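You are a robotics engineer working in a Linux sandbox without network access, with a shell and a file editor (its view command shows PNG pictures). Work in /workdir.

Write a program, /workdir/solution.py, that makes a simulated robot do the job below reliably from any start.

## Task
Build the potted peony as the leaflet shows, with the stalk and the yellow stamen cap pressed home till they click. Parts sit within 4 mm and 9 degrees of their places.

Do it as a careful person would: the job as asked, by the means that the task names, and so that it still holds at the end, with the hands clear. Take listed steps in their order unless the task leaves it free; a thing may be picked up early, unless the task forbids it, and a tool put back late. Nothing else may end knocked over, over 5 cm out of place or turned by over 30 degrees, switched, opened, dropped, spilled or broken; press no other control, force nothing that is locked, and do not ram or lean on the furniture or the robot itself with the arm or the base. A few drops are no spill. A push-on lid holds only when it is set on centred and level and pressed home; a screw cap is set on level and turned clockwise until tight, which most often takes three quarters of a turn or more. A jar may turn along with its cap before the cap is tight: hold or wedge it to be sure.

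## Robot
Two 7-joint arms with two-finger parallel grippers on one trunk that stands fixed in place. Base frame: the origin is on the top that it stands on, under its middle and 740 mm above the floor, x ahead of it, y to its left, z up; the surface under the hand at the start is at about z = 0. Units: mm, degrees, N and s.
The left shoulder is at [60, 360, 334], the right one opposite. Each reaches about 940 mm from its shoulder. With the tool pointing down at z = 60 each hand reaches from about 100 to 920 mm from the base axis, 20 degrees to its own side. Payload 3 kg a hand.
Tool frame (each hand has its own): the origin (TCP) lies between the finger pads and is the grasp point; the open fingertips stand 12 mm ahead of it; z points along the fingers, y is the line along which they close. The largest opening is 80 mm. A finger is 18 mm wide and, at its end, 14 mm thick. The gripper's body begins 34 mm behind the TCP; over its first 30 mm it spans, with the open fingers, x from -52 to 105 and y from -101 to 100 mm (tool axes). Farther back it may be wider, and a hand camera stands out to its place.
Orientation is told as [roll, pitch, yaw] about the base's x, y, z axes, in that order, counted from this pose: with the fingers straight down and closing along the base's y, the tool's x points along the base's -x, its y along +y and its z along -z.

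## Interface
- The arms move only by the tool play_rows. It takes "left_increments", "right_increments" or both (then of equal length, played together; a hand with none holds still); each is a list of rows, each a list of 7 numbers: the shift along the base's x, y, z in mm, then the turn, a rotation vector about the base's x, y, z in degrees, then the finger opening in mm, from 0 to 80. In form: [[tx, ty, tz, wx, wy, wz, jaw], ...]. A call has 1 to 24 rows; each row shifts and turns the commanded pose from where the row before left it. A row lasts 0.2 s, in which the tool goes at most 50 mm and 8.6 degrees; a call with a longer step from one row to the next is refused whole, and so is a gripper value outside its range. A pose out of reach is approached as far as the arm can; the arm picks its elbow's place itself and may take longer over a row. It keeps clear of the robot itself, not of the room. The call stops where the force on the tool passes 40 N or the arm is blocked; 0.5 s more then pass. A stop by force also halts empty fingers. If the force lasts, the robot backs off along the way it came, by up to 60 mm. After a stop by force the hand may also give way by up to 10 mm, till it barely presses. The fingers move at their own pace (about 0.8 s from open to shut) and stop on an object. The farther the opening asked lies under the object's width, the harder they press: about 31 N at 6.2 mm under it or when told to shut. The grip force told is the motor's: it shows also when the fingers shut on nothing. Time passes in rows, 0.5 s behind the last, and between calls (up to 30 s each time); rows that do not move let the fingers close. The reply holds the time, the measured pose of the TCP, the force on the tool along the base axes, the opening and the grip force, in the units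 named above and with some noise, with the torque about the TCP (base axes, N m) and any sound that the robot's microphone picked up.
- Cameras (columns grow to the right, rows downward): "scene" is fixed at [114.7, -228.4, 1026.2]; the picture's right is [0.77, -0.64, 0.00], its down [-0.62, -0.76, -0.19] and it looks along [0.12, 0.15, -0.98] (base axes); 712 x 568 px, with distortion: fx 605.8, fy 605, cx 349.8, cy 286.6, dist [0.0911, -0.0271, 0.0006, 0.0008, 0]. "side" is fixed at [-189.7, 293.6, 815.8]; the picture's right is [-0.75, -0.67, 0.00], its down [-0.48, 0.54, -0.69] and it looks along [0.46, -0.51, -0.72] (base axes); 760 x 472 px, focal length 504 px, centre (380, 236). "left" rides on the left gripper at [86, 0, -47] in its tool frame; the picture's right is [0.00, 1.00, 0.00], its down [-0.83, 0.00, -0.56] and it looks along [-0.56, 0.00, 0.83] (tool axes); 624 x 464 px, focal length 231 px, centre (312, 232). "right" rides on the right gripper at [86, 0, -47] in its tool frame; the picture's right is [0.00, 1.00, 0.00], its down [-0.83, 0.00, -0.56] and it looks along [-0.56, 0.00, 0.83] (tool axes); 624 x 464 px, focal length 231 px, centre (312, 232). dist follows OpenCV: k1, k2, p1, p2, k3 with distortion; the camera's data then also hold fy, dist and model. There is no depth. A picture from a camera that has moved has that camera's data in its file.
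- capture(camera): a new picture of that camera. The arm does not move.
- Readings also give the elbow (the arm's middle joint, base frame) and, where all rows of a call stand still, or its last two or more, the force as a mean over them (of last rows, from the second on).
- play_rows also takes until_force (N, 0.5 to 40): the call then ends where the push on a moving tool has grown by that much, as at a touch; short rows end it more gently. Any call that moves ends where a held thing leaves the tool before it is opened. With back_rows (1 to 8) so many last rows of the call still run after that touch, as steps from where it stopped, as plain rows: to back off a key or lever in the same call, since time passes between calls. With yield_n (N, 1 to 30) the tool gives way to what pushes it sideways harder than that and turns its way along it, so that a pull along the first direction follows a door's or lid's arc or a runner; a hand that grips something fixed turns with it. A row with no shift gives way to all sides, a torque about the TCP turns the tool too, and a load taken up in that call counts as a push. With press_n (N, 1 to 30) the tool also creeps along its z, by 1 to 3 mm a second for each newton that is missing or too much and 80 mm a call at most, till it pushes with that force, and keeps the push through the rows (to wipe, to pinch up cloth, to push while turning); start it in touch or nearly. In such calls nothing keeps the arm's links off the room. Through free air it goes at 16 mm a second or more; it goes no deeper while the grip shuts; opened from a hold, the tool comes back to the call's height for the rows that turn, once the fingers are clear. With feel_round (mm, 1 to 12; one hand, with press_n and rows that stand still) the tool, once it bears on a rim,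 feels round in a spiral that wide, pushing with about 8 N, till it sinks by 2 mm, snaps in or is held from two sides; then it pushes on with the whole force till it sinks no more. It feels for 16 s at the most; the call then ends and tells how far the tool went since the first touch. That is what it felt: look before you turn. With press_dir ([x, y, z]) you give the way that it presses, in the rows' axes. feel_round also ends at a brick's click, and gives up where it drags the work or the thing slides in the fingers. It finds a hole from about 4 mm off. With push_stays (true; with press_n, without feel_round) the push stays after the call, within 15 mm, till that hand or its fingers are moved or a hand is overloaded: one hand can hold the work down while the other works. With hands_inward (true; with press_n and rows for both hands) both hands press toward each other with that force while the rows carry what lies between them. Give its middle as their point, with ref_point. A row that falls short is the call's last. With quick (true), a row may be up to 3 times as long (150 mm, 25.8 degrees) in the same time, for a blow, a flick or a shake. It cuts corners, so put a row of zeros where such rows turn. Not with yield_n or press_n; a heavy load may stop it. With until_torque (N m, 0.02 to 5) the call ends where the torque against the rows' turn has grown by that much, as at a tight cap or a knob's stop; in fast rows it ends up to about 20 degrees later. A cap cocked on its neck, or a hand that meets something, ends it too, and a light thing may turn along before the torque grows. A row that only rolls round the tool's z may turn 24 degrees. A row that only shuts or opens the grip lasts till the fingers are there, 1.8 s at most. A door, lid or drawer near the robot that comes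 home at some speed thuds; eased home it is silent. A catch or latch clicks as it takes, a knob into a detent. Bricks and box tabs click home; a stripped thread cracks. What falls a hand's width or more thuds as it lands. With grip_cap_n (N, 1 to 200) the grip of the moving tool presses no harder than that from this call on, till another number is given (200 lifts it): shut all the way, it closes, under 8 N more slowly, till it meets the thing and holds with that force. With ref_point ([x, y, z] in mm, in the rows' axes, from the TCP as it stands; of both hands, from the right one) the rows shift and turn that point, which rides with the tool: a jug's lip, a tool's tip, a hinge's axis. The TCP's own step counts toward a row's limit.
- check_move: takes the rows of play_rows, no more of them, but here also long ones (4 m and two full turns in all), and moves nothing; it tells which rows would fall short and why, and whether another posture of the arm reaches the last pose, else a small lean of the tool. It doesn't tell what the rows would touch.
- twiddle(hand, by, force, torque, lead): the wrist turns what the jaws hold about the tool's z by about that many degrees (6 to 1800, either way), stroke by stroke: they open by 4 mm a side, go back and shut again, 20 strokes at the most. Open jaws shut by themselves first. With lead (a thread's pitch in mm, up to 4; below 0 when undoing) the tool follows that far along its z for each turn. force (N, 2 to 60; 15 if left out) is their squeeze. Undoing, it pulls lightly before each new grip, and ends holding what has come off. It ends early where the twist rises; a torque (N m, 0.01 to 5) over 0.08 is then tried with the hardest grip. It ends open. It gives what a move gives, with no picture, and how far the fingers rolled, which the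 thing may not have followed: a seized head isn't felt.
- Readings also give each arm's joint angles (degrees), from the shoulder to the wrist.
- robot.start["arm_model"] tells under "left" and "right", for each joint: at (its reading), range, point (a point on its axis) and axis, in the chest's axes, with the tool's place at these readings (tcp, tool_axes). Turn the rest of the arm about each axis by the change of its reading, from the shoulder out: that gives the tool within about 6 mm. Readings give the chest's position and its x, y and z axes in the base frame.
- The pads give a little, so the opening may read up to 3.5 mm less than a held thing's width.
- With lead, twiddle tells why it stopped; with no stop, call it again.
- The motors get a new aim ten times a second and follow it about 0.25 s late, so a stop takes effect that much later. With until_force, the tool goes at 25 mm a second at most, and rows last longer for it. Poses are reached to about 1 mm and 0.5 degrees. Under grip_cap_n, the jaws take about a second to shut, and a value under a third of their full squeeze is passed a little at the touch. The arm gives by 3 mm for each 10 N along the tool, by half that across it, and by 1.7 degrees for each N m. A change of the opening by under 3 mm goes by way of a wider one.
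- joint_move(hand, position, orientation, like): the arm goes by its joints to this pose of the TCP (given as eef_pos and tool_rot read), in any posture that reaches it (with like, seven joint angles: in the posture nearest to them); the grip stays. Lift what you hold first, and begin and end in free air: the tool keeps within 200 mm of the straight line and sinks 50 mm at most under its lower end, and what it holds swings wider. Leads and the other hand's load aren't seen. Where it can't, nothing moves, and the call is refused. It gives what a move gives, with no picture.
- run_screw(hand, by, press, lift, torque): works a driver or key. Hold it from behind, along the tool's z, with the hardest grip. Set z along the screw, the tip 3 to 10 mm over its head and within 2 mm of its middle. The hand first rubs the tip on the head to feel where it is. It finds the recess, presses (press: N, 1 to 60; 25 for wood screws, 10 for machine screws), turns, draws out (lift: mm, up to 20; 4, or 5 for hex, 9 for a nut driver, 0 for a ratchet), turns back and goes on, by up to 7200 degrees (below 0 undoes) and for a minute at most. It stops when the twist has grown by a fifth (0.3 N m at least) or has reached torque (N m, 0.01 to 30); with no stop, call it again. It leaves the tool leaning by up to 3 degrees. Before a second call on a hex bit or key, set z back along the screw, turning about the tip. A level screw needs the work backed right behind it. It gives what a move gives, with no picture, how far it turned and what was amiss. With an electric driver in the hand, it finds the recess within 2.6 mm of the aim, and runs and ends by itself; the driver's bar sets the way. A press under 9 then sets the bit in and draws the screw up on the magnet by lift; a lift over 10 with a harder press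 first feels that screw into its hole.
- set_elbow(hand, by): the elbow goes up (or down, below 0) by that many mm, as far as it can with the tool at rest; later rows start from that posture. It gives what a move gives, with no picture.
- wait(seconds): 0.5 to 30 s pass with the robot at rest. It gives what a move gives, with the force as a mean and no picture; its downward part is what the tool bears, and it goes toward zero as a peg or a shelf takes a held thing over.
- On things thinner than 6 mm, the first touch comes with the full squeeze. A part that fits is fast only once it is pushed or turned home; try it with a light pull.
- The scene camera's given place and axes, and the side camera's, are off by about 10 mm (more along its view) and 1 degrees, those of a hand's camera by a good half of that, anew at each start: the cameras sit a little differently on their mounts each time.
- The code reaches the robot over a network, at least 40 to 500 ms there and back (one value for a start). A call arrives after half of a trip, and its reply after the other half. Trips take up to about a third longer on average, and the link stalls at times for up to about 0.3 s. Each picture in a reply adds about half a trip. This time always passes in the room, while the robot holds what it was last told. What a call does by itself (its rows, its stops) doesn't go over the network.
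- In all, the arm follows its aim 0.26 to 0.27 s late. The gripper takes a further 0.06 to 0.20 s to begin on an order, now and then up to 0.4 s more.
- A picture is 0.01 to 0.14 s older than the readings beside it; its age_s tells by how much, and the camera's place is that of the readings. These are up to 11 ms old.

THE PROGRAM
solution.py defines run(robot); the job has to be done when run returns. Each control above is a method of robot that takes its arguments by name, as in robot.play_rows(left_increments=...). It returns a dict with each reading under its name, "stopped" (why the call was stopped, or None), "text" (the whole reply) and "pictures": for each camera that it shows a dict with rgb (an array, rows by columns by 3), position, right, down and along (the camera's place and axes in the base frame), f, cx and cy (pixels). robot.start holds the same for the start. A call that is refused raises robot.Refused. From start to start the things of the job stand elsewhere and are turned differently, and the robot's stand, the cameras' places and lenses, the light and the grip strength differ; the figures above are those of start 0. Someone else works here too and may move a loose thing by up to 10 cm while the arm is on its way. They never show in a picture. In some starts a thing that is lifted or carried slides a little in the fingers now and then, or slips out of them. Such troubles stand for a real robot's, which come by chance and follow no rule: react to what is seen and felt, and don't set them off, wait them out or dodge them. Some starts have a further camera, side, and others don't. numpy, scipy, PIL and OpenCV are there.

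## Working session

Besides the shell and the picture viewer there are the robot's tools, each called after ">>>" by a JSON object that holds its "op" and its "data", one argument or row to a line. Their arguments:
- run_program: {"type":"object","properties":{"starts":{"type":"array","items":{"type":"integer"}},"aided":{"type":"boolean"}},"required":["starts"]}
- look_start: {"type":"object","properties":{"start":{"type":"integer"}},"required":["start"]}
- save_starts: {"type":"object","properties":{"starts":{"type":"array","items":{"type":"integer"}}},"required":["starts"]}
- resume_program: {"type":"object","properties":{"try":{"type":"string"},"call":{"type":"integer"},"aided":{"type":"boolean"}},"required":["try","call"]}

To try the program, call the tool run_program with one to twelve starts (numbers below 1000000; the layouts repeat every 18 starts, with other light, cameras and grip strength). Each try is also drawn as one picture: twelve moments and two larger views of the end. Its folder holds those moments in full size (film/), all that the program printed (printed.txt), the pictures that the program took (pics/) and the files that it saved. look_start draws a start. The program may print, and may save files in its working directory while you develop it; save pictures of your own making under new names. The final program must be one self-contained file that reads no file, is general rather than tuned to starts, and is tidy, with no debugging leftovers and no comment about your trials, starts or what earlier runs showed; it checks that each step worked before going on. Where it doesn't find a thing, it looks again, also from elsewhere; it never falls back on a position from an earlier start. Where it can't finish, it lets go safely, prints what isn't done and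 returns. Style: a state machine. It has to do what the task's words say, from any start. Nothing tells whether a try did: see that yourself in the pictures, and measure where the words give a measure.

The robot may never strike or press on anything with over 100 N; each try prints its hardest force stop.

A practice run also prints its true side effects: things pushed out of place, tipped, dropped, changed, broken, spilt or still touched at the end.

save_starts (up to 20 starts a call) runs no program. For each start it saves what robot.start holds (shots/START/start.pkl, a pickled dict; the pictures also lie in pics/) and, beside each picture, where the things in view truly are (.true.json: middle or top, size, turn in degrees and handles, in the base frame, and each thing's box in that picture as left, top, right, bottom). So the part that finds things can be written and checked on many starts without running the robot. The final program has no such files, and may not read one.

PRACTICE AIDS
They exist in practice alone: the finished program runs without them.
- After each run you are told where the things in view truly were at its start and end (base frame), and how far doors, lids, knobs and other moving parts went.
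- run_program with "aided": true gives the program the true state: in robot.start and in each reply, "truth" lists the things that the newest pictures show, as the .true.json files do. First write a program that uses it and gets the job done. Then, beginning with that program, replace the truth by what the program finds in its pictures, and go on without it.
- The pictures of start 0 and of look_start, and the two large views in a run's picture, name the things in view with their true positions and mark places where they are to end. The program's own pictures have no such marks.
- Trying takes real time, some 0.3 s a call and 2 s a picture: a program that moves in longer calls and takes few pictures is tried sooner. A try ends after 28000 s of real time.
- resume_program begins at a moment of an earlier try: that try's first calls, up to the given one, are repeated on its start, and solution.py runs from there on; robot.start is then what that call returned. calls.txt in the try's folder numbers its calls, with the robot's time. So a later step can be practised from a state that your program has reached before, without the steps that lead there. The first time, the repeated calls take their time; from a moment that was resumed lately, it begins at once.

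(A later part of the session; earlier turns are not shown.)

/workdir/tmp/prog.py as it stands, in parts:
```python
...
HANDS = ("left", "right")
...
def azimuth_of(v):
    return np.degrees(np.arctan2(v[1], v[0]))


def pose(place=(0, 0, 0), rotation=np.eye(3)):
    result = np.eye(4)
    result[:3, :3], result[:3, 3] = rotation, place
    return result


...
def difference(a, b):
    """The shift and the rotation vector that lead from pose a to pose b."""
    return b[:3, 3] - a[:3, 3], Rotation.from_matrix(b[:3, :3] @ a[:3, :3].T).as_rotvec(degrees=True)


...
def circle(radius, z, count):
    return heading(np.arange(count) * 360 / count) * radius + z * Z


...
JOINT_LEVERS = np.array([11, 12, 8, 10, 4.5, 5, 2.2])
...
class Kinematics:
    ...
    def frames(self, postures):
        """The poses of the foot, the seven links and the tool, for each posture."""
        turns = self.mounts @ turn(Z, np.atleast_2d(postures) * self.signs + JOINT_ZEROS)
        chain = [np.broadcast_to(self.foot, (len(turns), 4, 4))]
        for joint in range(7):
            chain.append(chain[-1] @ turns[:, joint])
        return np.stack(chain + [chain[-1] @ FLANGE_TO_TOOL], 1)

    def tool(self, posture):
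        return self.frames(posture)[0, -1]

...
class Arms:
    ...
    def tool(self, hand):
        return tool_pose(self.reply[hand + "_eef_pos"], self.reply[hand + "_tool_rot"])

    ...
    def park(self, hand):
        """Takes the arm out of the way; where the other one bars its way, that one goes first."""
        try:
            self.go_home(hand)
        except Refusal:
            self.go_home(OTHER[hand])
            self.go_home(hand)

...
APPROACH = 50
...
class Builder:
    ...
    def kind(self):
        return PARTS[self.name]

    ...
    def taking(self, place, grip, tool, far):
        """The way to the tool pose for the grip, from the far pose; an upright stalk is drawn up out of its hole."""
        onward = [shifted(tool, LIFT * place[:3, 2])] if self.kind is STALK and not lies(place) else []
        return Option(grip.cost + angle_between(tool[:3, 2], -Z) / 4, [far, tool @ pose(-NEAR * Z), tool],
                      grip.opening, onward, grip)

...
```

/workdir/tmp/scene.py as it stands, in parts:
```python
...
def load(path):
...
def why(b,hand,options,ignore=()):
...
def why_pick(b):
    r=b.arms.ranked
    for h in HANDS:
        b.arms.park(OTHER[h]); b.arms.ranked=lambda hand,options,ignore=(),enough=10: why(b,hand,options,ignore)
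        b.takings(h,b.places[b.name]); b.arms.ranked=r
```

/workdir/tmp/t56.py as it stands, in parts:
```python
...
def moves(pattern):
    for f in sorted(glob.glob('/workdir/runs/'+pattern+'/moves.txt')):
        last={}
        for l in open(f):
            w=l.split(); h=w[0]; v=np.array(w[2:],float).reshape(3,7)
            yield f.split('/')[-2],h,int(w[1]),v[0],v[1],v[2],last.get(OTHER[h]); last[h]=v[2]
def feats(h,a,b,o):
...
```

```bash
cd /workdir; n=$(grep -n "was stopped on its way" runs/023_start47/printed.txt | head -1 | cut -d: -f1); sed -n "$((n-10)),$((n+10))p" runs/023_start47/printed.txt | cut -c1-260; grep -n "" runs/023_start47/moves.txt | awk '{print}' | wc -l; cat tmp/t56.py
```

```text
[887.7 c438]   still at [0.54] [189] [0. 0. 0.]
[896.6 c444]   shut 13.50 11 [ 1.12 -0.12  0.4 ] 26.00
[899.4 c446] deliver ['medium petal ring'] right s90 cpu 225
[899.4 c446] carry ['medium petal ring'] right s91 cpu 225
[905.9 c449] aim ['medium petal ring'] right s92 cpu 226
[914.5 c453] joints off left [ 44.95 -55.37 -13.04 111.13  19.56  61.62 -56.18] [-50.55   5.77  11.84  -3.83  39.24  22.48 -22.92]
[916.5 c454] joints off left [  28.95  -70.77  -12.44   92.13   21.96   73.42 -106.23] [-23.55   7.07  -8.26  -2.53  25.24  11.68 -13.37]
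[919.5 c455] joints off left [  63.5   -91.93  -23.68   76.95  -14.87   62.74 -133.36] [-39.7   60.03 -70.22  -5.15 107.17  36.76 -36.24]
[923.7 c457] STOPPED joint_move stopped (left hand): the force on the tool passed its limit at 40 N (t [([484.8, 498.4, 694.4], 79.9)] None
[923.7 c457] joints off left [  44.46  -35.09  -43.79  110.37   22.76   86.48 -182.18] [ -6.86   0.69 -12.21  -9.47  18.44   2.42   2.78]
medium petal ring: the left arm was stopped on its way: stopped (left hand): the force on the tool passed its limit at 40 N (the readings are from after the stop); the commanded pose is now the measured one
[923.7 c457] recover ['medium petal ring'] right s93 cpu 227
[923.7 c457] deliver ['medium petal ring'] right s94 cpu 227
[923.7 c457] carry ['medium petal ring'] right s95 cpu 227
[934.0 c461] aim ['medium petal ring'] right s96 cpu 228
[940.8 c466] refused left [ 23. -19.   4. 134.  51.  57.  20.] [ 34. -51.   4. 111.   4.  79. -26.]
[952.7 c472]   fit [78, 79] [0.94 0.91] [82. 82.] [103.] [328.8  -6.4   7.8] z[0.    0.001 1.   ]
[952.7 c472]   fit [78, 79] [0.87 0.89] [69. 69.] [67. 66. 67. 67.] [326.6  -1.5 321. ] z[ 0.093 -0.067  0.993]
[952.7 c472]   eyes [(79, 134), (-162, 135)]
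[952.7 c472]   in hand [-0.24  6.96 -0.81] tilt 6.60 tcp r,h 38.47 29.37 lean 36.97 was 43.00
[952.7 c472]   plant [ 0.14 -0.33 -0.32] [328.79  -6.14 253.78]
230
exec(open('/workdir/tmp/lib.py').read())
st=pickle.load(open('/workdir/shots/3/start.pkl','rb')); K={h:Kinematics(h,st) for h in HANDS}
def moves(pattern):
    for f in sorted(glob.glob('/workdir/runs/'+pattern+'/moves.txt')):
        last={}
        for l in open(f):
            w=l.split(); h=w[0]; v=np.array(w[2:],float).reshape(3,7)
            yield f.split('/')[-2],h,int(w[1]),v[0],v[1],v[2],last.get(OTHER[h]); last[h]=v[2]
def feats(h,a,b,o):
    qs=np.linspace(a,b,12); c,r,l=K[h].body(qs,hand_balls(80)); out={}
    D=np.linalg.norm(c[:,:,None]-c[:,None],axis=-1)-r[:,None]-r
    for i,j in [(0,5),(0,6),(0,7),(0,8),(1,5),(1,6),(1,7),(1,8),(2,5),(2,6),(2,7),(2,8),(3,8),(5,8)]:
        out[i,j]=D[:,l==i][:,:,l==j].min()
    if o is not None:
        c2,r2,_=K[OTHER[h]].body(o,hand_balls(80)); out['o']=(np.linalg.norm(c[:,:,None]-c2[0],axis=-1)-r[:,None]-r2).min()
    else: out['o']=999
    way=K[h].frames(qs)[:,-1,:3,3]
    out['swing']=np.linalg.norm(way-np.linspace(way[0],way[-1],12),axis=1).max(); out['sink']=min(way[0,2],way[-1,2])-way[:,2].min()
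    out['stand']=Solids(robot_stand()).clearances(c[:,l>=2],r[l>=2]).min(); out['slack']=K[h].slack(b)
    return out
if __name__=='__main__':
  R=[];A=[]
  for run,h,ref,a,b,g,o in moves(sys.argv[1]):
    f=feats(h,a,b if ref else g,o); (R if ref else A).append((run,h,a,b,f))
  print(len(R),len(A))
  keys=[k for k in R[0][4] if isinstance(k,tuple)]
  for k in keys:
    acc=np.array([x[4][k] for x in A]); print(k,'acc min',np.sort(acc)[:5].round(),'n<20',(acc<20).sum(),' refused (nearest pair):',np.sort([x[4][k] for x in R if min(keys[:-1],key=lambda q:x[4][q])==k and x[4][k]<40]).round().astype(int))
  for run,h,a,b,f in R:
    m=min(f[k] for k in keys[:-1])
    if m>26: print(run[4:],h,a.round(),b.round(),'self %.0f wrist %.0f other %.0f swing %.0f sink %.0f slack %.0f len %.0f'%(m,f[5,8],f['o'],f['swing'],f['sink'],f['slack'],np.abs(a-b)@JOINT_LEVERS))
```

```bash
cd /workdir; cat > tmp/v2.py <<'E'
import sys; sys.path.insert(0,'/workdir/tmp')
from scene import *
b=load('runs/023_start48/s084.pkl'); place=b.places[b.name]
print({n:p[:3,3].round().tolist() for n,p in b.places.items()}, b.mat[:3,3])
why_pick(b)
for h in HANDS: b.arms.park(h)
for h in HANDS:
  print(h)
  for g in b.kind.grips:
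    T=place@g.taken; 
    o=b.taking(place,g,T,T@pose(-APPROACH*Z))
    print(round(azimuth_of(T[:3,3]-place[:3,3])),T[:3,0].round(1),end='')
    why(b,h,[o],[b.name])
E
OMP_NUM_THREADS=1 python3 tmp/v2.py | grep -v '^\[' | cut -c1-200 | grep -v "slide:room\|noIK" | head -90; grep -c "joints off" runs/02[13]_*/printed.txt
```

```text
state pick ['medium petal ring'] right setbacks 0
{'pot': [265.0, -97.0, 8.0], 'medium petal ring': [186.0, -339.0, 0.0], 'small petal ring': [206.0, -230.0, 4.0], 'stamen cap': [434.0, -370.0, 4.0], 'stalk': [265.0, -97.0, 44.0], 'large leaf spray':
left
60 [-0.9  0.5 -0. ]   left 1 {'slide:small petal ring': (1, -9.2)}
60 [ 0.9 -0.5  0. ]   left 1 {'slide:small petal ring': (1, -9.2)}
75 [-1.   0.3 -0. ]   left 1 {'slide:small petal ring': (1, -17.9)}
75 [ 1.  -0.3  0. ]   left 1 {'slide:small petal ring': (1, -17.9)}
90 [-1.  0. -0.]   left 1 {'slide:small petal ring': (1, -17.9)}
90 [ 1. -0.  0.]   left 1 {'slide:small petal ring': (1, -17.9)}
105 [-1.  -0.3 -0. ]   left 1 {'slide:otherarm': (1, -38.9)}
105 [1.  0.3 0. ]   left 1 {'slide:small petal ring': (1, -7.2)}
120 [-0.9 -0.5 -0. ]   left 1 {'slide:otherarm': (1, -65.7)}
120 [0.9 0.5 0. ]   left 1 {'slide:otherarm': (1, -9.6)}
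135 [-0.7 -0.7 -0. ]   left 1 {'slide:otherarm': (1, -86.1)}
135 [0.7 0.7 0. ]   left 1 {'slide:otherarm': (1, -26.2)}
150 [-0.5 -0.9 -0. ]   left 1 {'slide:otherarm': (1, -79.0)}
150 [0.5 0.9 0. ]   left 1 {'slide:otherarm': (1, -48.3)}
165 [-0.3 -1.  -0. ]   left 1 {'slide:otherarm': (1, -67.3)}
165 [0.3 1.  0. ]   left 1 {'slide:otherarm': (1, -67.3)}
180 [-0. -1. -0.]   left 1 {'slide:otherarm': (1, -94.5)}
180 [0. 1. 0.]   left 1 {'slide:otherarm': (1, -94.5)}
-165 [ 0.3 -1.  -0. ]   left 1 {'slide:otherarm': (1, -96.9)}
-165 [-0.3  1.   0. ]   left 1 {'slide:otherarm': (1, -96.9)}
-150 [ 0.5 -0.9  0. ]   left 1 {'slide:otherarm': (1, -73.3)}
-150 [-0.5  0.9  0. ]   left 1 {'slide:otherarm': (1, -73.3)}
-135 [ 0.7 -0.7  0. ]   left 1 {'slide:otherarm': (1, -54.1)}
-135 [-0.7  0.7 -0. ]   left 1 {'slide:otherarm': (1, -69.4)}
-120 [ 0.9 -0.5  0. ]   left 1 {'slide:otherarm': (1, -32.7)}
-120 [-0.9  0.5 -0. ]   left 1 {'slide:otherarm': (1, -93.4)}
-105 [ 1.  -0.3  0. ]   left 1 {'slide:otherarm': (1, -14.7)}
-105 [-1.   0.3 -0. ]   left 1 {'slide:otherarm': (1, -73.5)}
-90 [-1.  0. -0.]   left 1 {'slide:otherarm': (1, -46.8)}
-75 [-1.  -0.3 -0. ]   left 1 {'slide:otherarm': (1, -19.4)}
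right
60 [-0.9  0.5 -0. ]   right 1 {'slide:small petal ring': (1, -9.2)}
60 [ 0.9 -0.5  0. ]   right 1 {'slide:small petal ring': (1, -9.2)}
75 [-1.   0.3 -0. ]   right 1 {'slide:small petal ring': (1, -17.9)}
75 [ 1.  -0.3  0. ]   right 1 {'slide:small petal ring': (1, -17.9)}
90 [-1.  0. -0.]   right 1 {'slide:small petal ring': (1, -17.9)}
90 [ 1. -0.  0.]   right 1 {'slide:small petal ring': (1, -17.9)}
105 [-1.  -0.3 -0. ]   right 1 {'slide:small petal ring': (1, -7.2)}
105 [1.  0.3 0. ]   right 1 {'slide:small petal ring': (1, -7.2)}
120 [-0.9 -0.5 -0. ]   right 1 {'armgap': (1, -99.0)}
120 [0.9 0.5 0. ]   right 1 {'armgap': (1, -50.7)}
-105 [ 1.  -0.3  0. ]   right 1 {'armgap': (1, -68.8)}
-105 [-1.   0.3 -0. ]   right 1 {'armgap': (1, -99.0)}
-90 [ 1. -0.  0.]      armgap -6.0 [-108.   31.   65.  164.  156.  -22.  -17.] solids 33 other 45
   right 1 {'armgap': (1, -6.0)}
-90 [-1.  0. -0.]   right 1 {'armgap': (1, -99.0)}
-75 [1.  0.3 0. ]   right 1 {'OK': (1, 33.1)}
-75 [-1.  -0.3 -0. ]   right 1 {'armgap': (1, -30.6)}
runs/021_start36/printed.txt:0
runs/021_start37/printed.txt:2
runs/021_start38/printed.txt:2
runs/021_start39/printed.txt:3
runs/021_start41/printed.txt:1
runs/021_start43/printed.txt:1
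runs/021_start44/printed.txt:0
runs/021_start45/printed.txt:2
runs/021_start51/printed.txt:2
runs/023_start40/printed.txt:1
runs/023_start42/printed.txt:1
runs/023_start46/printed.txt:3
runs/023_start47/printed.txt:9
runs/023_start48/printed.txt:0
runs/023_start49/printed.txt:1
runs/023_start50/printed.txt:0
runs/023_start52/printed.txt:1
runs/023_start53/printed.txt:1
```

View /workdir/runs/023_start48/film.png

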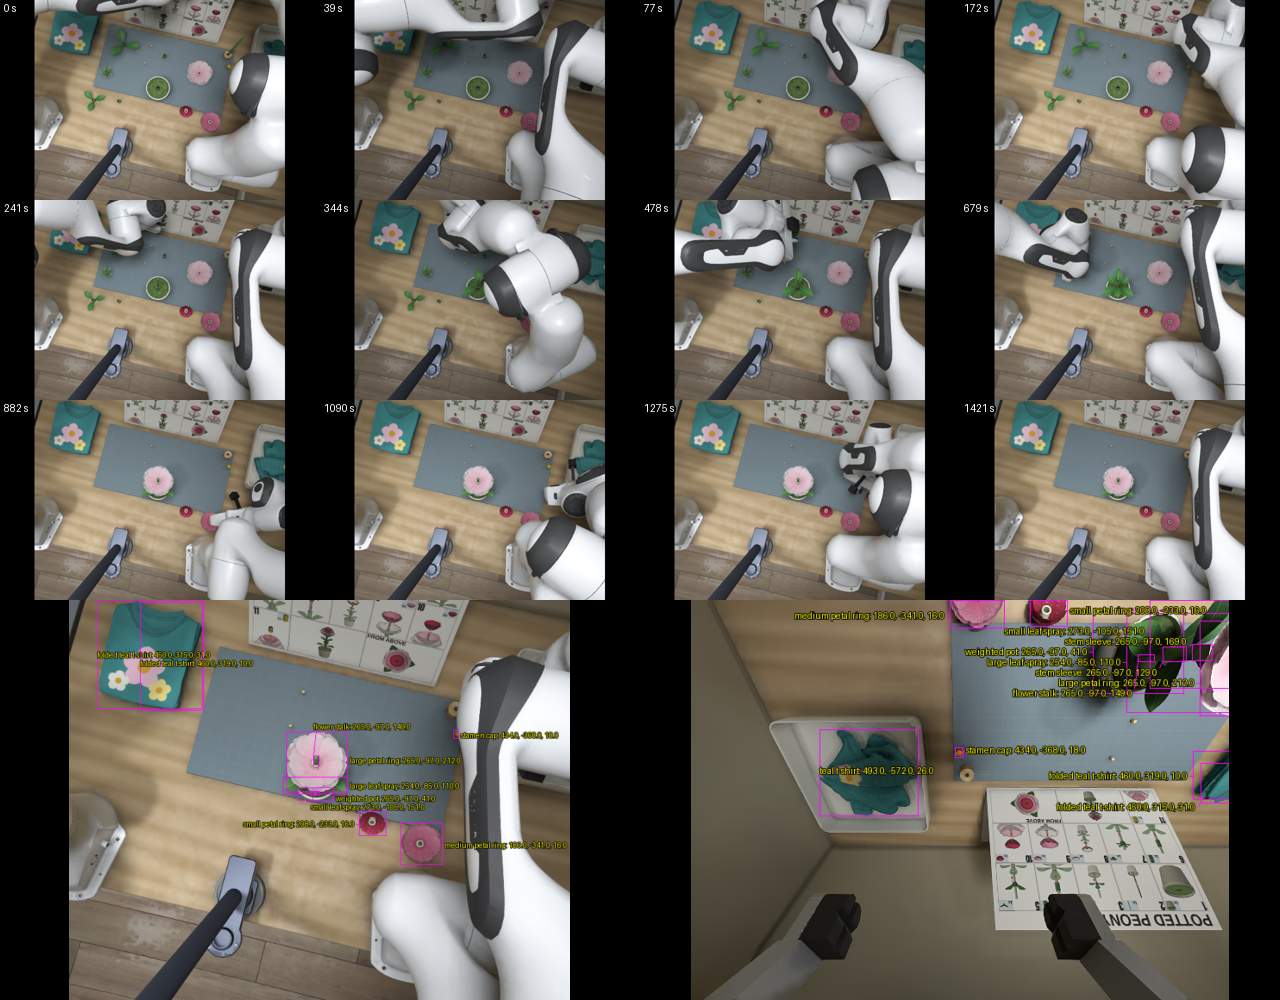

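```bash
cd /workdir; cat > tmp/v3.py <<'E'
__name__='x'
exec(open('/workdir/tmp/t56.py').read())
n=0
for run,h,ref,a,b,g,o in moves(sys.argv[1]):
    if ref: continue
    n+=1
    if np.abs(b-g).max()>10:
        f=feats(h,a,b,o); keys=[k for k in f if isinstance(k,tuple)]
        e=feats(h,b,b,o)
        T1,T2=K[h].tool(b),K[h].tool(g); d=difference(T1,T2)
        F1,F2=K[h].frames(b)[0],K[h].frames(g)[0]
        print(run[1:3],run[-2:],h[0],b.round().astype(int),(g-b).round().astype(int),'self %.0f wr %.0f/%.0f oth %.0f sw %.0f sk %.0f sl %.0f len %.0f|%.0f elbow %.0f'%(min(f[k] for k in keys[:-1]),f[5,8],e[5,8],min(f['o'],999),f['swing'],f['sink'],f['slack'],np.abs(a-b)@JOINT_LEVERS,np.abs(a-g)@JOINT_LEVERS,np.linalg.norm(F1[4,:3,3]-F2[4,:3,3])), '%.0f'%np.linalg.norm(d[0]))
print(n)
E
OMP_NUM_THREADS=1 python3 tmp/v3.py '02[13]_*' | cut -c1-220
```

```text
21 36 l [ 45   0 -30 123  36 112  24] [-13   0  13   0   0   0   0] self 162 wr 53/53 oth 999 sw 11 sk 0 sl 51 len 640|582 elbow 2 0
21 36 l [ 38  -3 -32 123  29 103  17] [-11   0  11   0   0   0   0] self 162 wr 53/53 oth 999 sw 2 sk 0 sl 51 len 312|216 elbow 3 1
21 36 r [151 -61 -12 130  46 -17 -72] [ -2   0  -1   2 -10   1  10] self 151 wr 20/20 oth 296 sw 4 sk 0 sl 13 len 510|533 elbow 8 2
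21 36 l [ 72   1  -9 114  -3  61  -5] [ 12   0 -12   0   0   0   0] self 87 wr 20/45 oth 49 sw 50 sk 0 sl 60 len 1217|1251 elbow 1 1
21 36 l [ 75   2  -6 116   0  63  -7] [ 11   0 -11   0   0   0   0] self 174 wr 44/44 oth 22 sw 1 sk 0 sl 58 len 264|105 elbow 2 1
21 37 l [ 28  -2 -14 164 -11  40  90] [-12   0  12   0   1   0  -1] self 79 wr 25/25 oth 372 sw 32 sk 1 sl 10 len 928|955 elbow 3 0
21 37 l [ 30  -1 -11 167  -8  52  89] [-11   0  11   0   0   0   0] self 71 wr 25/25 oth 409 sw 3 sk 0 sl 7 len 325|155 elbow 2 1
21 37 l [  83    6  -50  165 -159  -12  -40] [-9  0 11 -1 -6  0  8] self 22 wr 25/25 oth 402 sw 96 sk 0 sl 5 len 1378|1363 elbow 3 1
21 37 l [ 43 -65 -64 168  90 -26 -68] [-7 12  5 -2 11 12 -7] self 46 wr 20/20 oth 210 sw 47 sk 0 sl 6 len 1087|821 elbow 73 0
21 37 l [ 105  -60  -71  155  145  -11 -155] [  0  -1   4   3 -15   0  18] self 40 wr 22/53 oth 337 sw 14 sk 0 sl 19 len 898|853 elbow 5 1
21 37 r [  30  -40   32  151 -148  -12   84] [ -1  -2  -3   3  16   0 -20] self 101 wr 27/27 oth 227 sw 3 sk 0 sl 16 len 560|460 elbow 6 1
21 37 r [ 49   3  -1 158   2  45 -88] [-11   0  11   0  -1   0   0] self 92 wr 20/24 oth 271 sw 4 sk 0 sl 16 len 504|374 elbow 4 1
21 37 l [  44   -1   -9  143  -16   24 -127] [-12   0  12   0   0   0   0] self 122 wr 20/45 oth 264 sw 18 sk 0 sl 31 len 1128|1009 elbow 1 1
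21 38 r [-22  -3  27 123  31 104  15] [ 11   0 -11   0   0   0   0] self 163 wr 53/53 oth 282 sw 6 sk 3 sl 51 len 392|230 elbow 3 1
21 38 r [ 59 -27  -2 166   1  -8  48] [  2   0   4  -1  22   0 -17] self 71 wr 37/47 oth 204 sw 77 sk 0 sl 8 len 1049|976 elbow 3 1
21 38 l [100   4 -22 159 154 -11 -44] [-13   0  15   1  -7   0   9] self 59 wr 25/25 oth 229 sw 22 sk 9 sl 10 len 1880|1599 elbow 2 0
21 39 l [  60   -2   -2  151  -52   15 -120] [-19   0  19   0   1   0   0] self 106 wr 20/41 oth 97 sw 41 sk 0 sl 23 len 1304|954 elbow 4 1
21 39 l [  78    1  -34  167 -141  -12 -174] [-28   0  29   0  -3   0   4] self 35 wr 41/51 oth 153 sw 39 sk 0 sl 7 len 1673|1127 elbow 3 1
21 39 l [ 83 -93 -18 143 -36 125 -95] [-56  15   7   5  18 -25 -42] self 77 wr 20/26 oth 52 sw 44 sk 0 sl 6 len 1591|1268 elbow 305 1
21 41 l [ 44   0  -4 118   0  62  69] [-13   0  12   0   0   0   0] self 149 wr 35/35 oth 174 sw 1 sk 0 sl 50 len 586|374 elbow 0 0
21 41 r [ 11  -3   7 145  44 117 107] [ 10   0 -10   0   0  -1   0] self 121 wr 21/21 oth 309 sw 18 sk 0 sl 12 len 1308|1119 elbow 3 1
21 41 r [ 25  -2 -22 149  84  91  55] [-12   0  12   0   0   1   0] self 113 wr 20/44 oth 311 sw 29 sk 0 sl 25 len 655|607 elbow 3 1
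21 41 r [ 29  -2 -40 152 124  65   3] [-24   0  24   0   0   1   0] self 106 wr 44/50 oth 381 sw 32 sk 0 sl 22 len 873|611 elbow 4 0
21 41 r [ 37   4 -12 115  41  82 -34] [-11   0  12   0  -1   0   0] self 158 wr 28/28 oth 269 sw 18 sk 0 sl 59 len 812|786 elbow 3 1
21 41 r [ 36   4 -12 115  41  82 -34] [-11   0  11   0  -1   0   0] self 175 wr 28/28 oth 222 sw 0 sk 0 sl 59 len 209|0 elbow 3 0
21 41 r [ 36   4 -11 115  41  82 -34] [-10   0  10   0  -1   0   0] self 175 wr 27/27 oth 269 sw 0 sk 0 sl 59 len 200|2 elbow 3 1
21 41 r [ 49   0  -1 124   4  54  24] [-11   0  11   0   0   0   0] self 136 wr 30/53 oth 139 sw 22 sk 0 sl 50 len 860|833 elbow 1 1
21 43 l [ 11  -2  -6 122  16  89  25] [-10   0  10   0   0   0   0] self 159 wr 53/53 oth 148 sw 31 sk 0 sl 52 len 487|516 elbow 2 1
21 43 l [ 68 -67 -10 128  59  59  33] [-32   5   4  -2  20  24  -8] self 146 wr 51/53 oth 107 sw 18 sk 0 sl 32 len 641|1171 elbow 144 1
21 43 r [ 21   3  -1 159   3  45  92] [-14   0  14   0  -1   0   1] self 80 wr 24/24 oth 390 sw 31 sk 3 sl 15 len 775|646 elbow 4 1
21 43 l [  34    8   39  161  156  -13 -100] [-9  1 12  1 -7  0  9] self 53 wr 21/29 oth 266 sw 1 sk 0 sl 8 len 254|184 elbow 5 1
21 43 l [ 112  -41  -69  152 -146  -14   17] [ -2   2  -1   2   9  -1 -10] self 70 wr 37/53 oth 231 sw 6 sk 0 sl 18 len 629|634 elbow 7 0
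21 44 l [-17  -2  27 122  19  87  29] [ 13   0 -13   0   0   0   0] self 160 wr 53/53 oth 128 sw 26 sk 0 sl 52 len 1082|846 elbow 3 0
21 44 l [ 56   3   4 158  42  36 -38] [-13   0  13   0  -1   0   1] self 91 wr 25/26 oth 154 sw 14 sk 0 sl 16 len 758|856 elbow 4 1
21 44 l [  64  -18  -22  163 -158  -27  113] [-10   0   8   1   6  -1  -8] self 33 wr 20/20 oth 358 sw 5 sk 0 sl 6 len 1630|1411 elbow 15 1
21 45 r [  26  -40   -6  168 -158  -11   55] [ -2   0  -2   2   9   0 -13] self 43 wr 44/44 oth 83 sw 62 sk 0 sl 6 len 887|833 elbow 4 1
21 45 l [ 50 -54 -19 139  84   9 -34] [-38   5  18   0  14  26   1] self 129 wr 28/28 oth 42 sw 82 sk 0 sl 35 len 1693|1135 elbow 154 1
21 45 r [  61    2  -11  168  105    1 -118] [-11   0  11   0   2   0  -2] self 68 wr 20/40 oth 325 sw 48 sk 0 sl 6 len 1290|1231 elbow 2 1
21 45 r [ -26    2   54  152   -4   75 -106] [ 18   0 -18   0   0   0   0] self 93 wr 20/32 oth 357 sw 7 sk 0 sl 22 len 1539|1191 elbow 4 1
21 45 r [ -5   1  13 132 -40 105 -26] [ 11   0 -11   0   0   0   0] self 148 wr 20/32 oth 174 sw 46 sk 17 sl 42 len 1293|1187 elbow 1 0
21 51 l [ 41   6 -12 162   9 -10   8] [  8   0 -12   0 -14   0  12] self 18 wr 45/52 oth 368 sw 74 sk 0 sl 12 len 1458|1183 elbow 1 1
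21 51 l [-16   8  36 162   0 -11   5] [ -6   1  10  -1  15   0 -12] self 53 wr 27/51 oth 369 sw 78 sk 0 sl 12 len 1100|1149 elbow 1 1
21 51 l [ -39   10   42  163 -131  -10   41] [ -1  -1  -1   3  10   0 -13] self 37 wr 50/50 oth 443 sw 1 sk 0 sl 11 len 138|162 elbow 6 1
21 51 l [  -5    0   19  149  -91  -27 -118] [ 10   0 -10   0   1   0   0] self 106 wr 40/40 oth 287 sw 32 sk 0 sl 6 len 1334|1137 elbow 1 1
21 51 r [-33 -62  38 168  31 -13 -60] [ -8  -4 -14  -1 -69   0  55] self 68 wr 21/21 oth 343 sw 31 sk 0 sl 6 len 1308|1519 elbow 21 0
23 40 l [   6    3   11  160 -133  -10  103] [  4  -1  -6   2  10   0 -12] self 83 wr 21/21 oth 395 sw 12 sk 0 sl 14 len 413|404 elbow 6 1
23 40 l [  68   -1   -3  168 -125  -18   48] [-10   0  10   0   0   0   0] self 49 wr 22/47 oth 290 sw 4 sk 0 sl 6 len 906|766 elbow 1 1
23 40 l [106 -64  22 142 -30  74  28] [ 30   8 -13  -3 -18  15  16] self 69 wr 48/53 oth 270 sw 65 sk 0 sl 32 len 1252|1741 elbow 143 1
23 40 l [  73    2    8  160  154  -10 -189] [ 13   0 -14  -1   4   0  -6] self 31 wr 42/42 oth 236 sw 22 sk 0 sl 10 len 907|732 elbow 1 1
23 40 l [ 85  12  -3 144 140 -11 -91] [ -2  -1   4   3 -12   0  14] self 122 wr 20/25 oth 128 sw 9 sk 0 sl 22 len 952|1047 elbow 4 1
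23 42 l [ 37  -3 -32 123  29 103  17] [-11   0  11   0   0   0  -1] self 162 wr 53/53 oth 999 sw 3 sk 1 sl 51 len 370|172 elbow 3 0
23 42 l [ -8  -1   9 168 -65  83 -61] [ 28   0 -28   0   0   0   0] self 39 wr 21/21 oth 153 sw 28 sk 0 sl 6 len 1219|997 elbow 2 1
23 42 r [  53    2  -15  147 -117    9 -203] [-14   0  14   0   0   0   0] self 114 wr 27/34 oth 265 sw 20 sk 2 sl 6 len 988|795 elbow 3 0
23 42 r [  45    3  -11  159 -120   -1 -149] [-11   0  11   0   1   0  -2] self 83 wr 34/53 oth 265 sw 6 sk 0 sl 15 len 481|372 elbow 4 0
23 42 l [ 80   4 -14 140 -57  70 -47] [-10   0  10   0   0   1   0] self 104 wr 20/24 oth 124 sw 6 sk 0 sl 34 len 1013|819 elbow 4 1
23 46 l [-15  -2  44 150 -52  -9  52] [ 15   0 -14   2   9   0  -8] self 94 wr 45/45 oth 247 sw 4 sk 0 sl 24 len 497|218 elbow 3 1
23 46 l [ 28 -65  -8 145 -67  32 -32] [-57  11  23 -26 -80 -65 102] self 110 wr 28/28 oth 171 sw 60 sk 0 sl 29 len 1151|2219 elbow 255 1
23 46 l [ 68 -68 -14 112 -92  26  48] [-66  21   0 -20 -18 -58  64] self 180 wr 38/47 oth 178 sw 62 sk 0 sl 31 len 1035|1894 elbow 257 1
23 47 l [ 38  -3 -32 123  29 103  17] [-15   0  15   0   0   0  -1] self 163 wr 53/53 oth 999 sw 8 sk 5 sl 51 len 528|270 elbow 4 1
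23 47 r [   6   -1   22  155    6   40 -188] [ 19   0 -19   0  -1   0   0] self 99 wr 21/43 oth 311 sw 51 sk 0 sl 19 len 1449|1119 elbow 2 1
23 47 r [  12   -2   25  154   10   48 -181] [ 18   0 -18   0  -1   0   0] self 99 wr 43/48 oth 298 sw 1 sk 0 sl 20 len 436|183 elbow 3 0
23 47 l [   7   17   44  147  148  -12 -175] [ -4   1   7   2 -13   0  15] self 98 wr 20/51 oth 300 sw 8 sk 0 sl 16 len 1122|1235 elbow 4 1
23 47 r [ 70  -2  -2 162 144 -27   0] [ 13   0 -13   0  -1   0   1] self 64 wr 49/49 oth 190 sw 2 sk 0 sl 6 len 795|549 elbow 3 1
23 47 l [ 45 -55 -13 111  20  62 -56] [-50   6  12  -4  39  22 -23] self 121 wr 22/22 oth 63 sw 81 sk 0 sl 44 len 1400|1471 elbow 189 1
23 47 l [  29  -71  -12   92   22   73 -106] [-24   7  -8  -2  25  12 -13] self 186 wr 21/32 oth 315 sw 47 sk 0 sl 28 len 1154|770 elbow 100 2
23 47 l [  64  -92  -24   77  -15   63 -133] [-40  60 -70  -5 107  37 -36] self 205 wr 41/47 oth 325 sw 94 sk 0 sl 7 len 1549|1733 elbow 254 1
23 47 l [  44  -35  -44  110   23   86 -182] [ -7   1 -12 -10  18   2   3] self 182 wr 47/47 oth 357 sw 30 sk 0 sl 27 len 761|383 elbow 17 170
23 47 l [  -9   17   53  156 -151   -8 -181] [  0   1   4  -2 -12   0  16] self 47 wr 20/48 oth 282 sw 2 sk 0 sl 13 len 582|640 elbow 4 0
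23 47 r [-25   1  53 169  -3  11  47] [ 13   0 -13   0   2   0  -1] self 56 wr 26/47 oth 367 sw 5 sk 0 sl 5 len 1403|1156 elbow 3 1
23 48 l [ 44   0 -29 123  36 112  24] [-13   0  13   0   0   0   0] self 162 wr 50/53 oth 999 sw 19 sk 6 sl 51 len 705|606 elbow 1 1
23 48 l [ 37  -3 -31 123  29 103  17] [-11   0  11   0   0   0   0] self 162 wr 53/53 oth 999 sw 2 sk 0 sl 51 len 324|218 elbow 4 1
23 48 r [ -22   -3    2  165   15  -20 -114] [ 12   0 -12   0   2   0  -2] self 60 wr 24/37 oth 416 sw 58 sk 0 sl 9 len 1243|1199 elbow 2 1
23 48 r [ 10   5  14 162 145 -18 -81] [-9  0 10  0 -3  0  3] self 64 wr 22/22 oth 438 sw 80 sk 0 sl 12 len 1161|1134 elbow 4 1
23 48 r [ -14   16    4  151 -160  -29  115] [ 12   0 -14   1   7  -1  -8] self 30 wr 20/20 oth 441 sw 3 sk 0 sl 4 len 511|624 elbow 15 0
23 48 r [ -22    7   -3  158 -158  -14   28] [ 11   0 -13   1   7   0  -9] self 32 wr 20/53 oth 444 sw 12 sk 3 sl 6 len 803|962 elbow 4 1
23 49 r [  1  -3  13 130  22  79  -3] [ 14   0 -14   0  -1   0   1] self 152 wr 37/46 oth 124 sw 23 sk 2 sl 44 len 1051|978 elbow 4 1
23 49 l [  42   -3    0  123   13   59 -185] [-11   0  11   0   0   0   0] self 103 wr 45/45 oth 143 sw 31 sk 0 sl 24 len 900|841 elbow 3 1
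23 49 l [ 26  -1  -7 147 -20  -5 -47] [-10   0  10   0   0   0   0] self 117 wr 24/24 oth 394 sw 24 sk 0 sl 27 len 689|657 elbow 1 2
23 49 l [ 58   3  -8 119  20  44 -53] [-14   0  14   0  -1  -1   1] self 67 wr 20/22 oth 129 sw 54 sk 0 sl 55 len 2238|1972 elbow 4 1
23 49 r [ 65  -5  13 132 153 -14  71] [-18   0  15  -1  12   0 -13] self 66 wr 27/34 oth 104 sw 42 sk 0 sl 11 len 1005|788 elbow 4 1
23 49 l [  21   -2   -8  139  -55   61 -156] [-14   0  14   0   0   0   0] self 130 wr 41/53 oth 154 sw 58 sk 0 sl 35 len 721|766 elbow 2 0
23 49 r [  72    4  -33  155 -153  -11   16] [ 11   0 -13   1   6   0  -8] self 80 wr 43/53 oth 333 sw 4 sk 0 sl 11 len 367|371 elbow 2 1
23 50 l [ 61  -4 -23 133  11  35  25] [-10   0  10   0   1   1  -1] self 145 wr 53/53 oth 163 sw 17 sk 3 sl 41 len 1520|1317 elbow 4 0
23 50 l [  82    6  -34  158 -142  -11 -170] [-7  0 10 -2 -8  0 11] self 68 wr 21/53 oth 293 sw 11 sk 4 sl 16 len 1260|1126 elbow 3 1
23 50 l [ -16    5   37  158 -148   -9 -163] [ 0  0  3 -1 -9  0 11] self 40 wr 35/53 oth 410 sw 19 sk 0 sl 16 len 1021|1079 elbow 4 1
23 52 l [ 38  -3 -32 123  29 103  17] [-15   0  14   0   0   0   0] self 161 wr 53/53 oth 999 sw 7 sk 4 sl 51 len 542|276 elbow 4 0
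23 52 r [ 12   0   6 154  76  66  78] [ 32   0 -32   0   0   0   0] self 101 wr 21/30 oth 307 sw 25 sk 0 sl 20 len 1446|842 elbow 1 1
23 52 l [  71    0   -5  157 -142   -1 -183] [-10   0  10   0  -1   0   1] self 96 wr 46/46 oth 92 sw 34 sk 0 sl 17 len 766|656 elbow 1 1
23 52 l [  39   12   26  156 -142   -5   97] [ -3   0   0   2   8   0 -10] self 82 wr 21/22 oth 256 sw 13 sk 0 sl 18 len 1047|989 elbow 6 1
23 53 l [ 38  -3 -32 123  29 103  17] [-11   0  11   0   0   0   0] self 163 wr 53/53 oth 999 sw 40 sk 14 sl 51 len 1231|1020 elbow 3 1
23 53 l [ 18  -3 -14 123  15  89  25] [-16   0  16   0   0   0  -1] self 158 wr 53/53 oth 147 sw 31 sk 0 sl 51 len 462|513 elbow 4 1
23 53 l [  50    3   -6  117   10   89 -195] [ 10   0 -11   0   1   0   0] self 134 wr 38/38 oth 124 sw 16 sk 6 sl 14 len 957|933 elbow 3 1
4664
```

```bash
cd /workdir; cat > tmp/v4.py <<'E'
__name__='x'
exec(open('/workdir/tmp/t56.py').read())
im=np.full((900,1500,3),255,np.uint8)
def px(p,k): return (int(350+p[0]*.8)+750*k, int(650-p[1]*.8)) if k==0 else (int(350+p[0]*.8)+750*k,int(850-p[2]*.8))
rows=[]
for run,h,ref,a,b,g,o in moves('0[12]*'):
    F1,F2=K[h].frames(b)[0],K[h].frames(g)[0]
    e=F1[4,:3,3]; off=np.linalg.norm(e-F2[4,:3,3])
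    k=2 if ref else 1 if off>50 else 0
    rows.append((k,h,e,F2[4,:3,3],run,b))
for k,h,e,e2,run,b in sorted(rows,key=lambda r:r[0]):
    for v in (0,1):
        if h=='right' and v==1: continue
        q=e*[1,.7,1]
        cv2.circle(im,px(q+[0,200,0],v),1 if k==0 else 3,[(120,120,120),(0,0,255),(255,0,0)][k],-1)
        if k==1: cv2.line(im,px(q+[0,200,0],v),px(e2*[1,.7,1]+[0,200,0],v),(0,150,255))
    if k==1: print(run,h,e.round(),e2.round(),b.round())
cv2.imwrite('/workdir/tmp/a.png',im)
E
OMP_NUM_THREADS=1 python3 tmp/v4.py | cut -c1-220
```

```text
020_start14 right [  43. -498.  629.] [  47. -573.  581.] [  52.  -30.  -60.  150.  -84.  -25. -122.]
020_start14 right [  43. -498.  629.] [  47. -573.  581.] [  52.  -30.  -60.  150.  -84.  -25. -122.]
021_start37 left [-87. 600. 500.] [-82. 553. 556.] [ 43. -65. -64. 168.  90. -26. -68.]
021_start39 left [ 48. 681. 396.] [-191.  510.  479.] [ 83. -93. -18. 143. -36. 125. -95.]
021_start43 left [-22. 605. 533.] [-128.  511.  554.] [ 68. -67. -10. 128.  59.  59.  33.]
021_start45 left [-56. 537. 583.] [-118.  398.  605.] [ 50. -54. -19. 139.  84.   9. -34.]
022_start3 right [-146. -155.  484.] [-187. -278.  532.] [-38. -76.  26. 150.  -8.  40. -73.]
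022_start8 left [-24. 242. 627.] [111. 311. 653.] [-26. -31.  58. 127. -11.  34. 113.]
023_start40 left [101. 607. 543.] [207. 519. 579.] [106. -64.  22. 142. -30.  74.  28.]
023_start46 left [-156.  489.  543.] [-111.  242.  586.] [ 28. -65.  -8. 145. -67.  32. -32.]
023_start46 left [-20. 610. 528.] [-112.  385.  610.] [ 68. -68. -14. 112. -92.  26.  48.]
023_start47 left [-79. 525. 580.] [-127.  344.  602.] [ 45. -55. -13. 111.  20.  62. -56.]
023_start47 left [-170.  507.  514.] [-185.  413.  543.] [  29.  -71.  -12.   92.   22.   73. -106.]
023_start47 left [-53. 660. 399.] [-64. 505. 599.] [  64.  -92.  -24.   77.  -15.   63. -133.]
```

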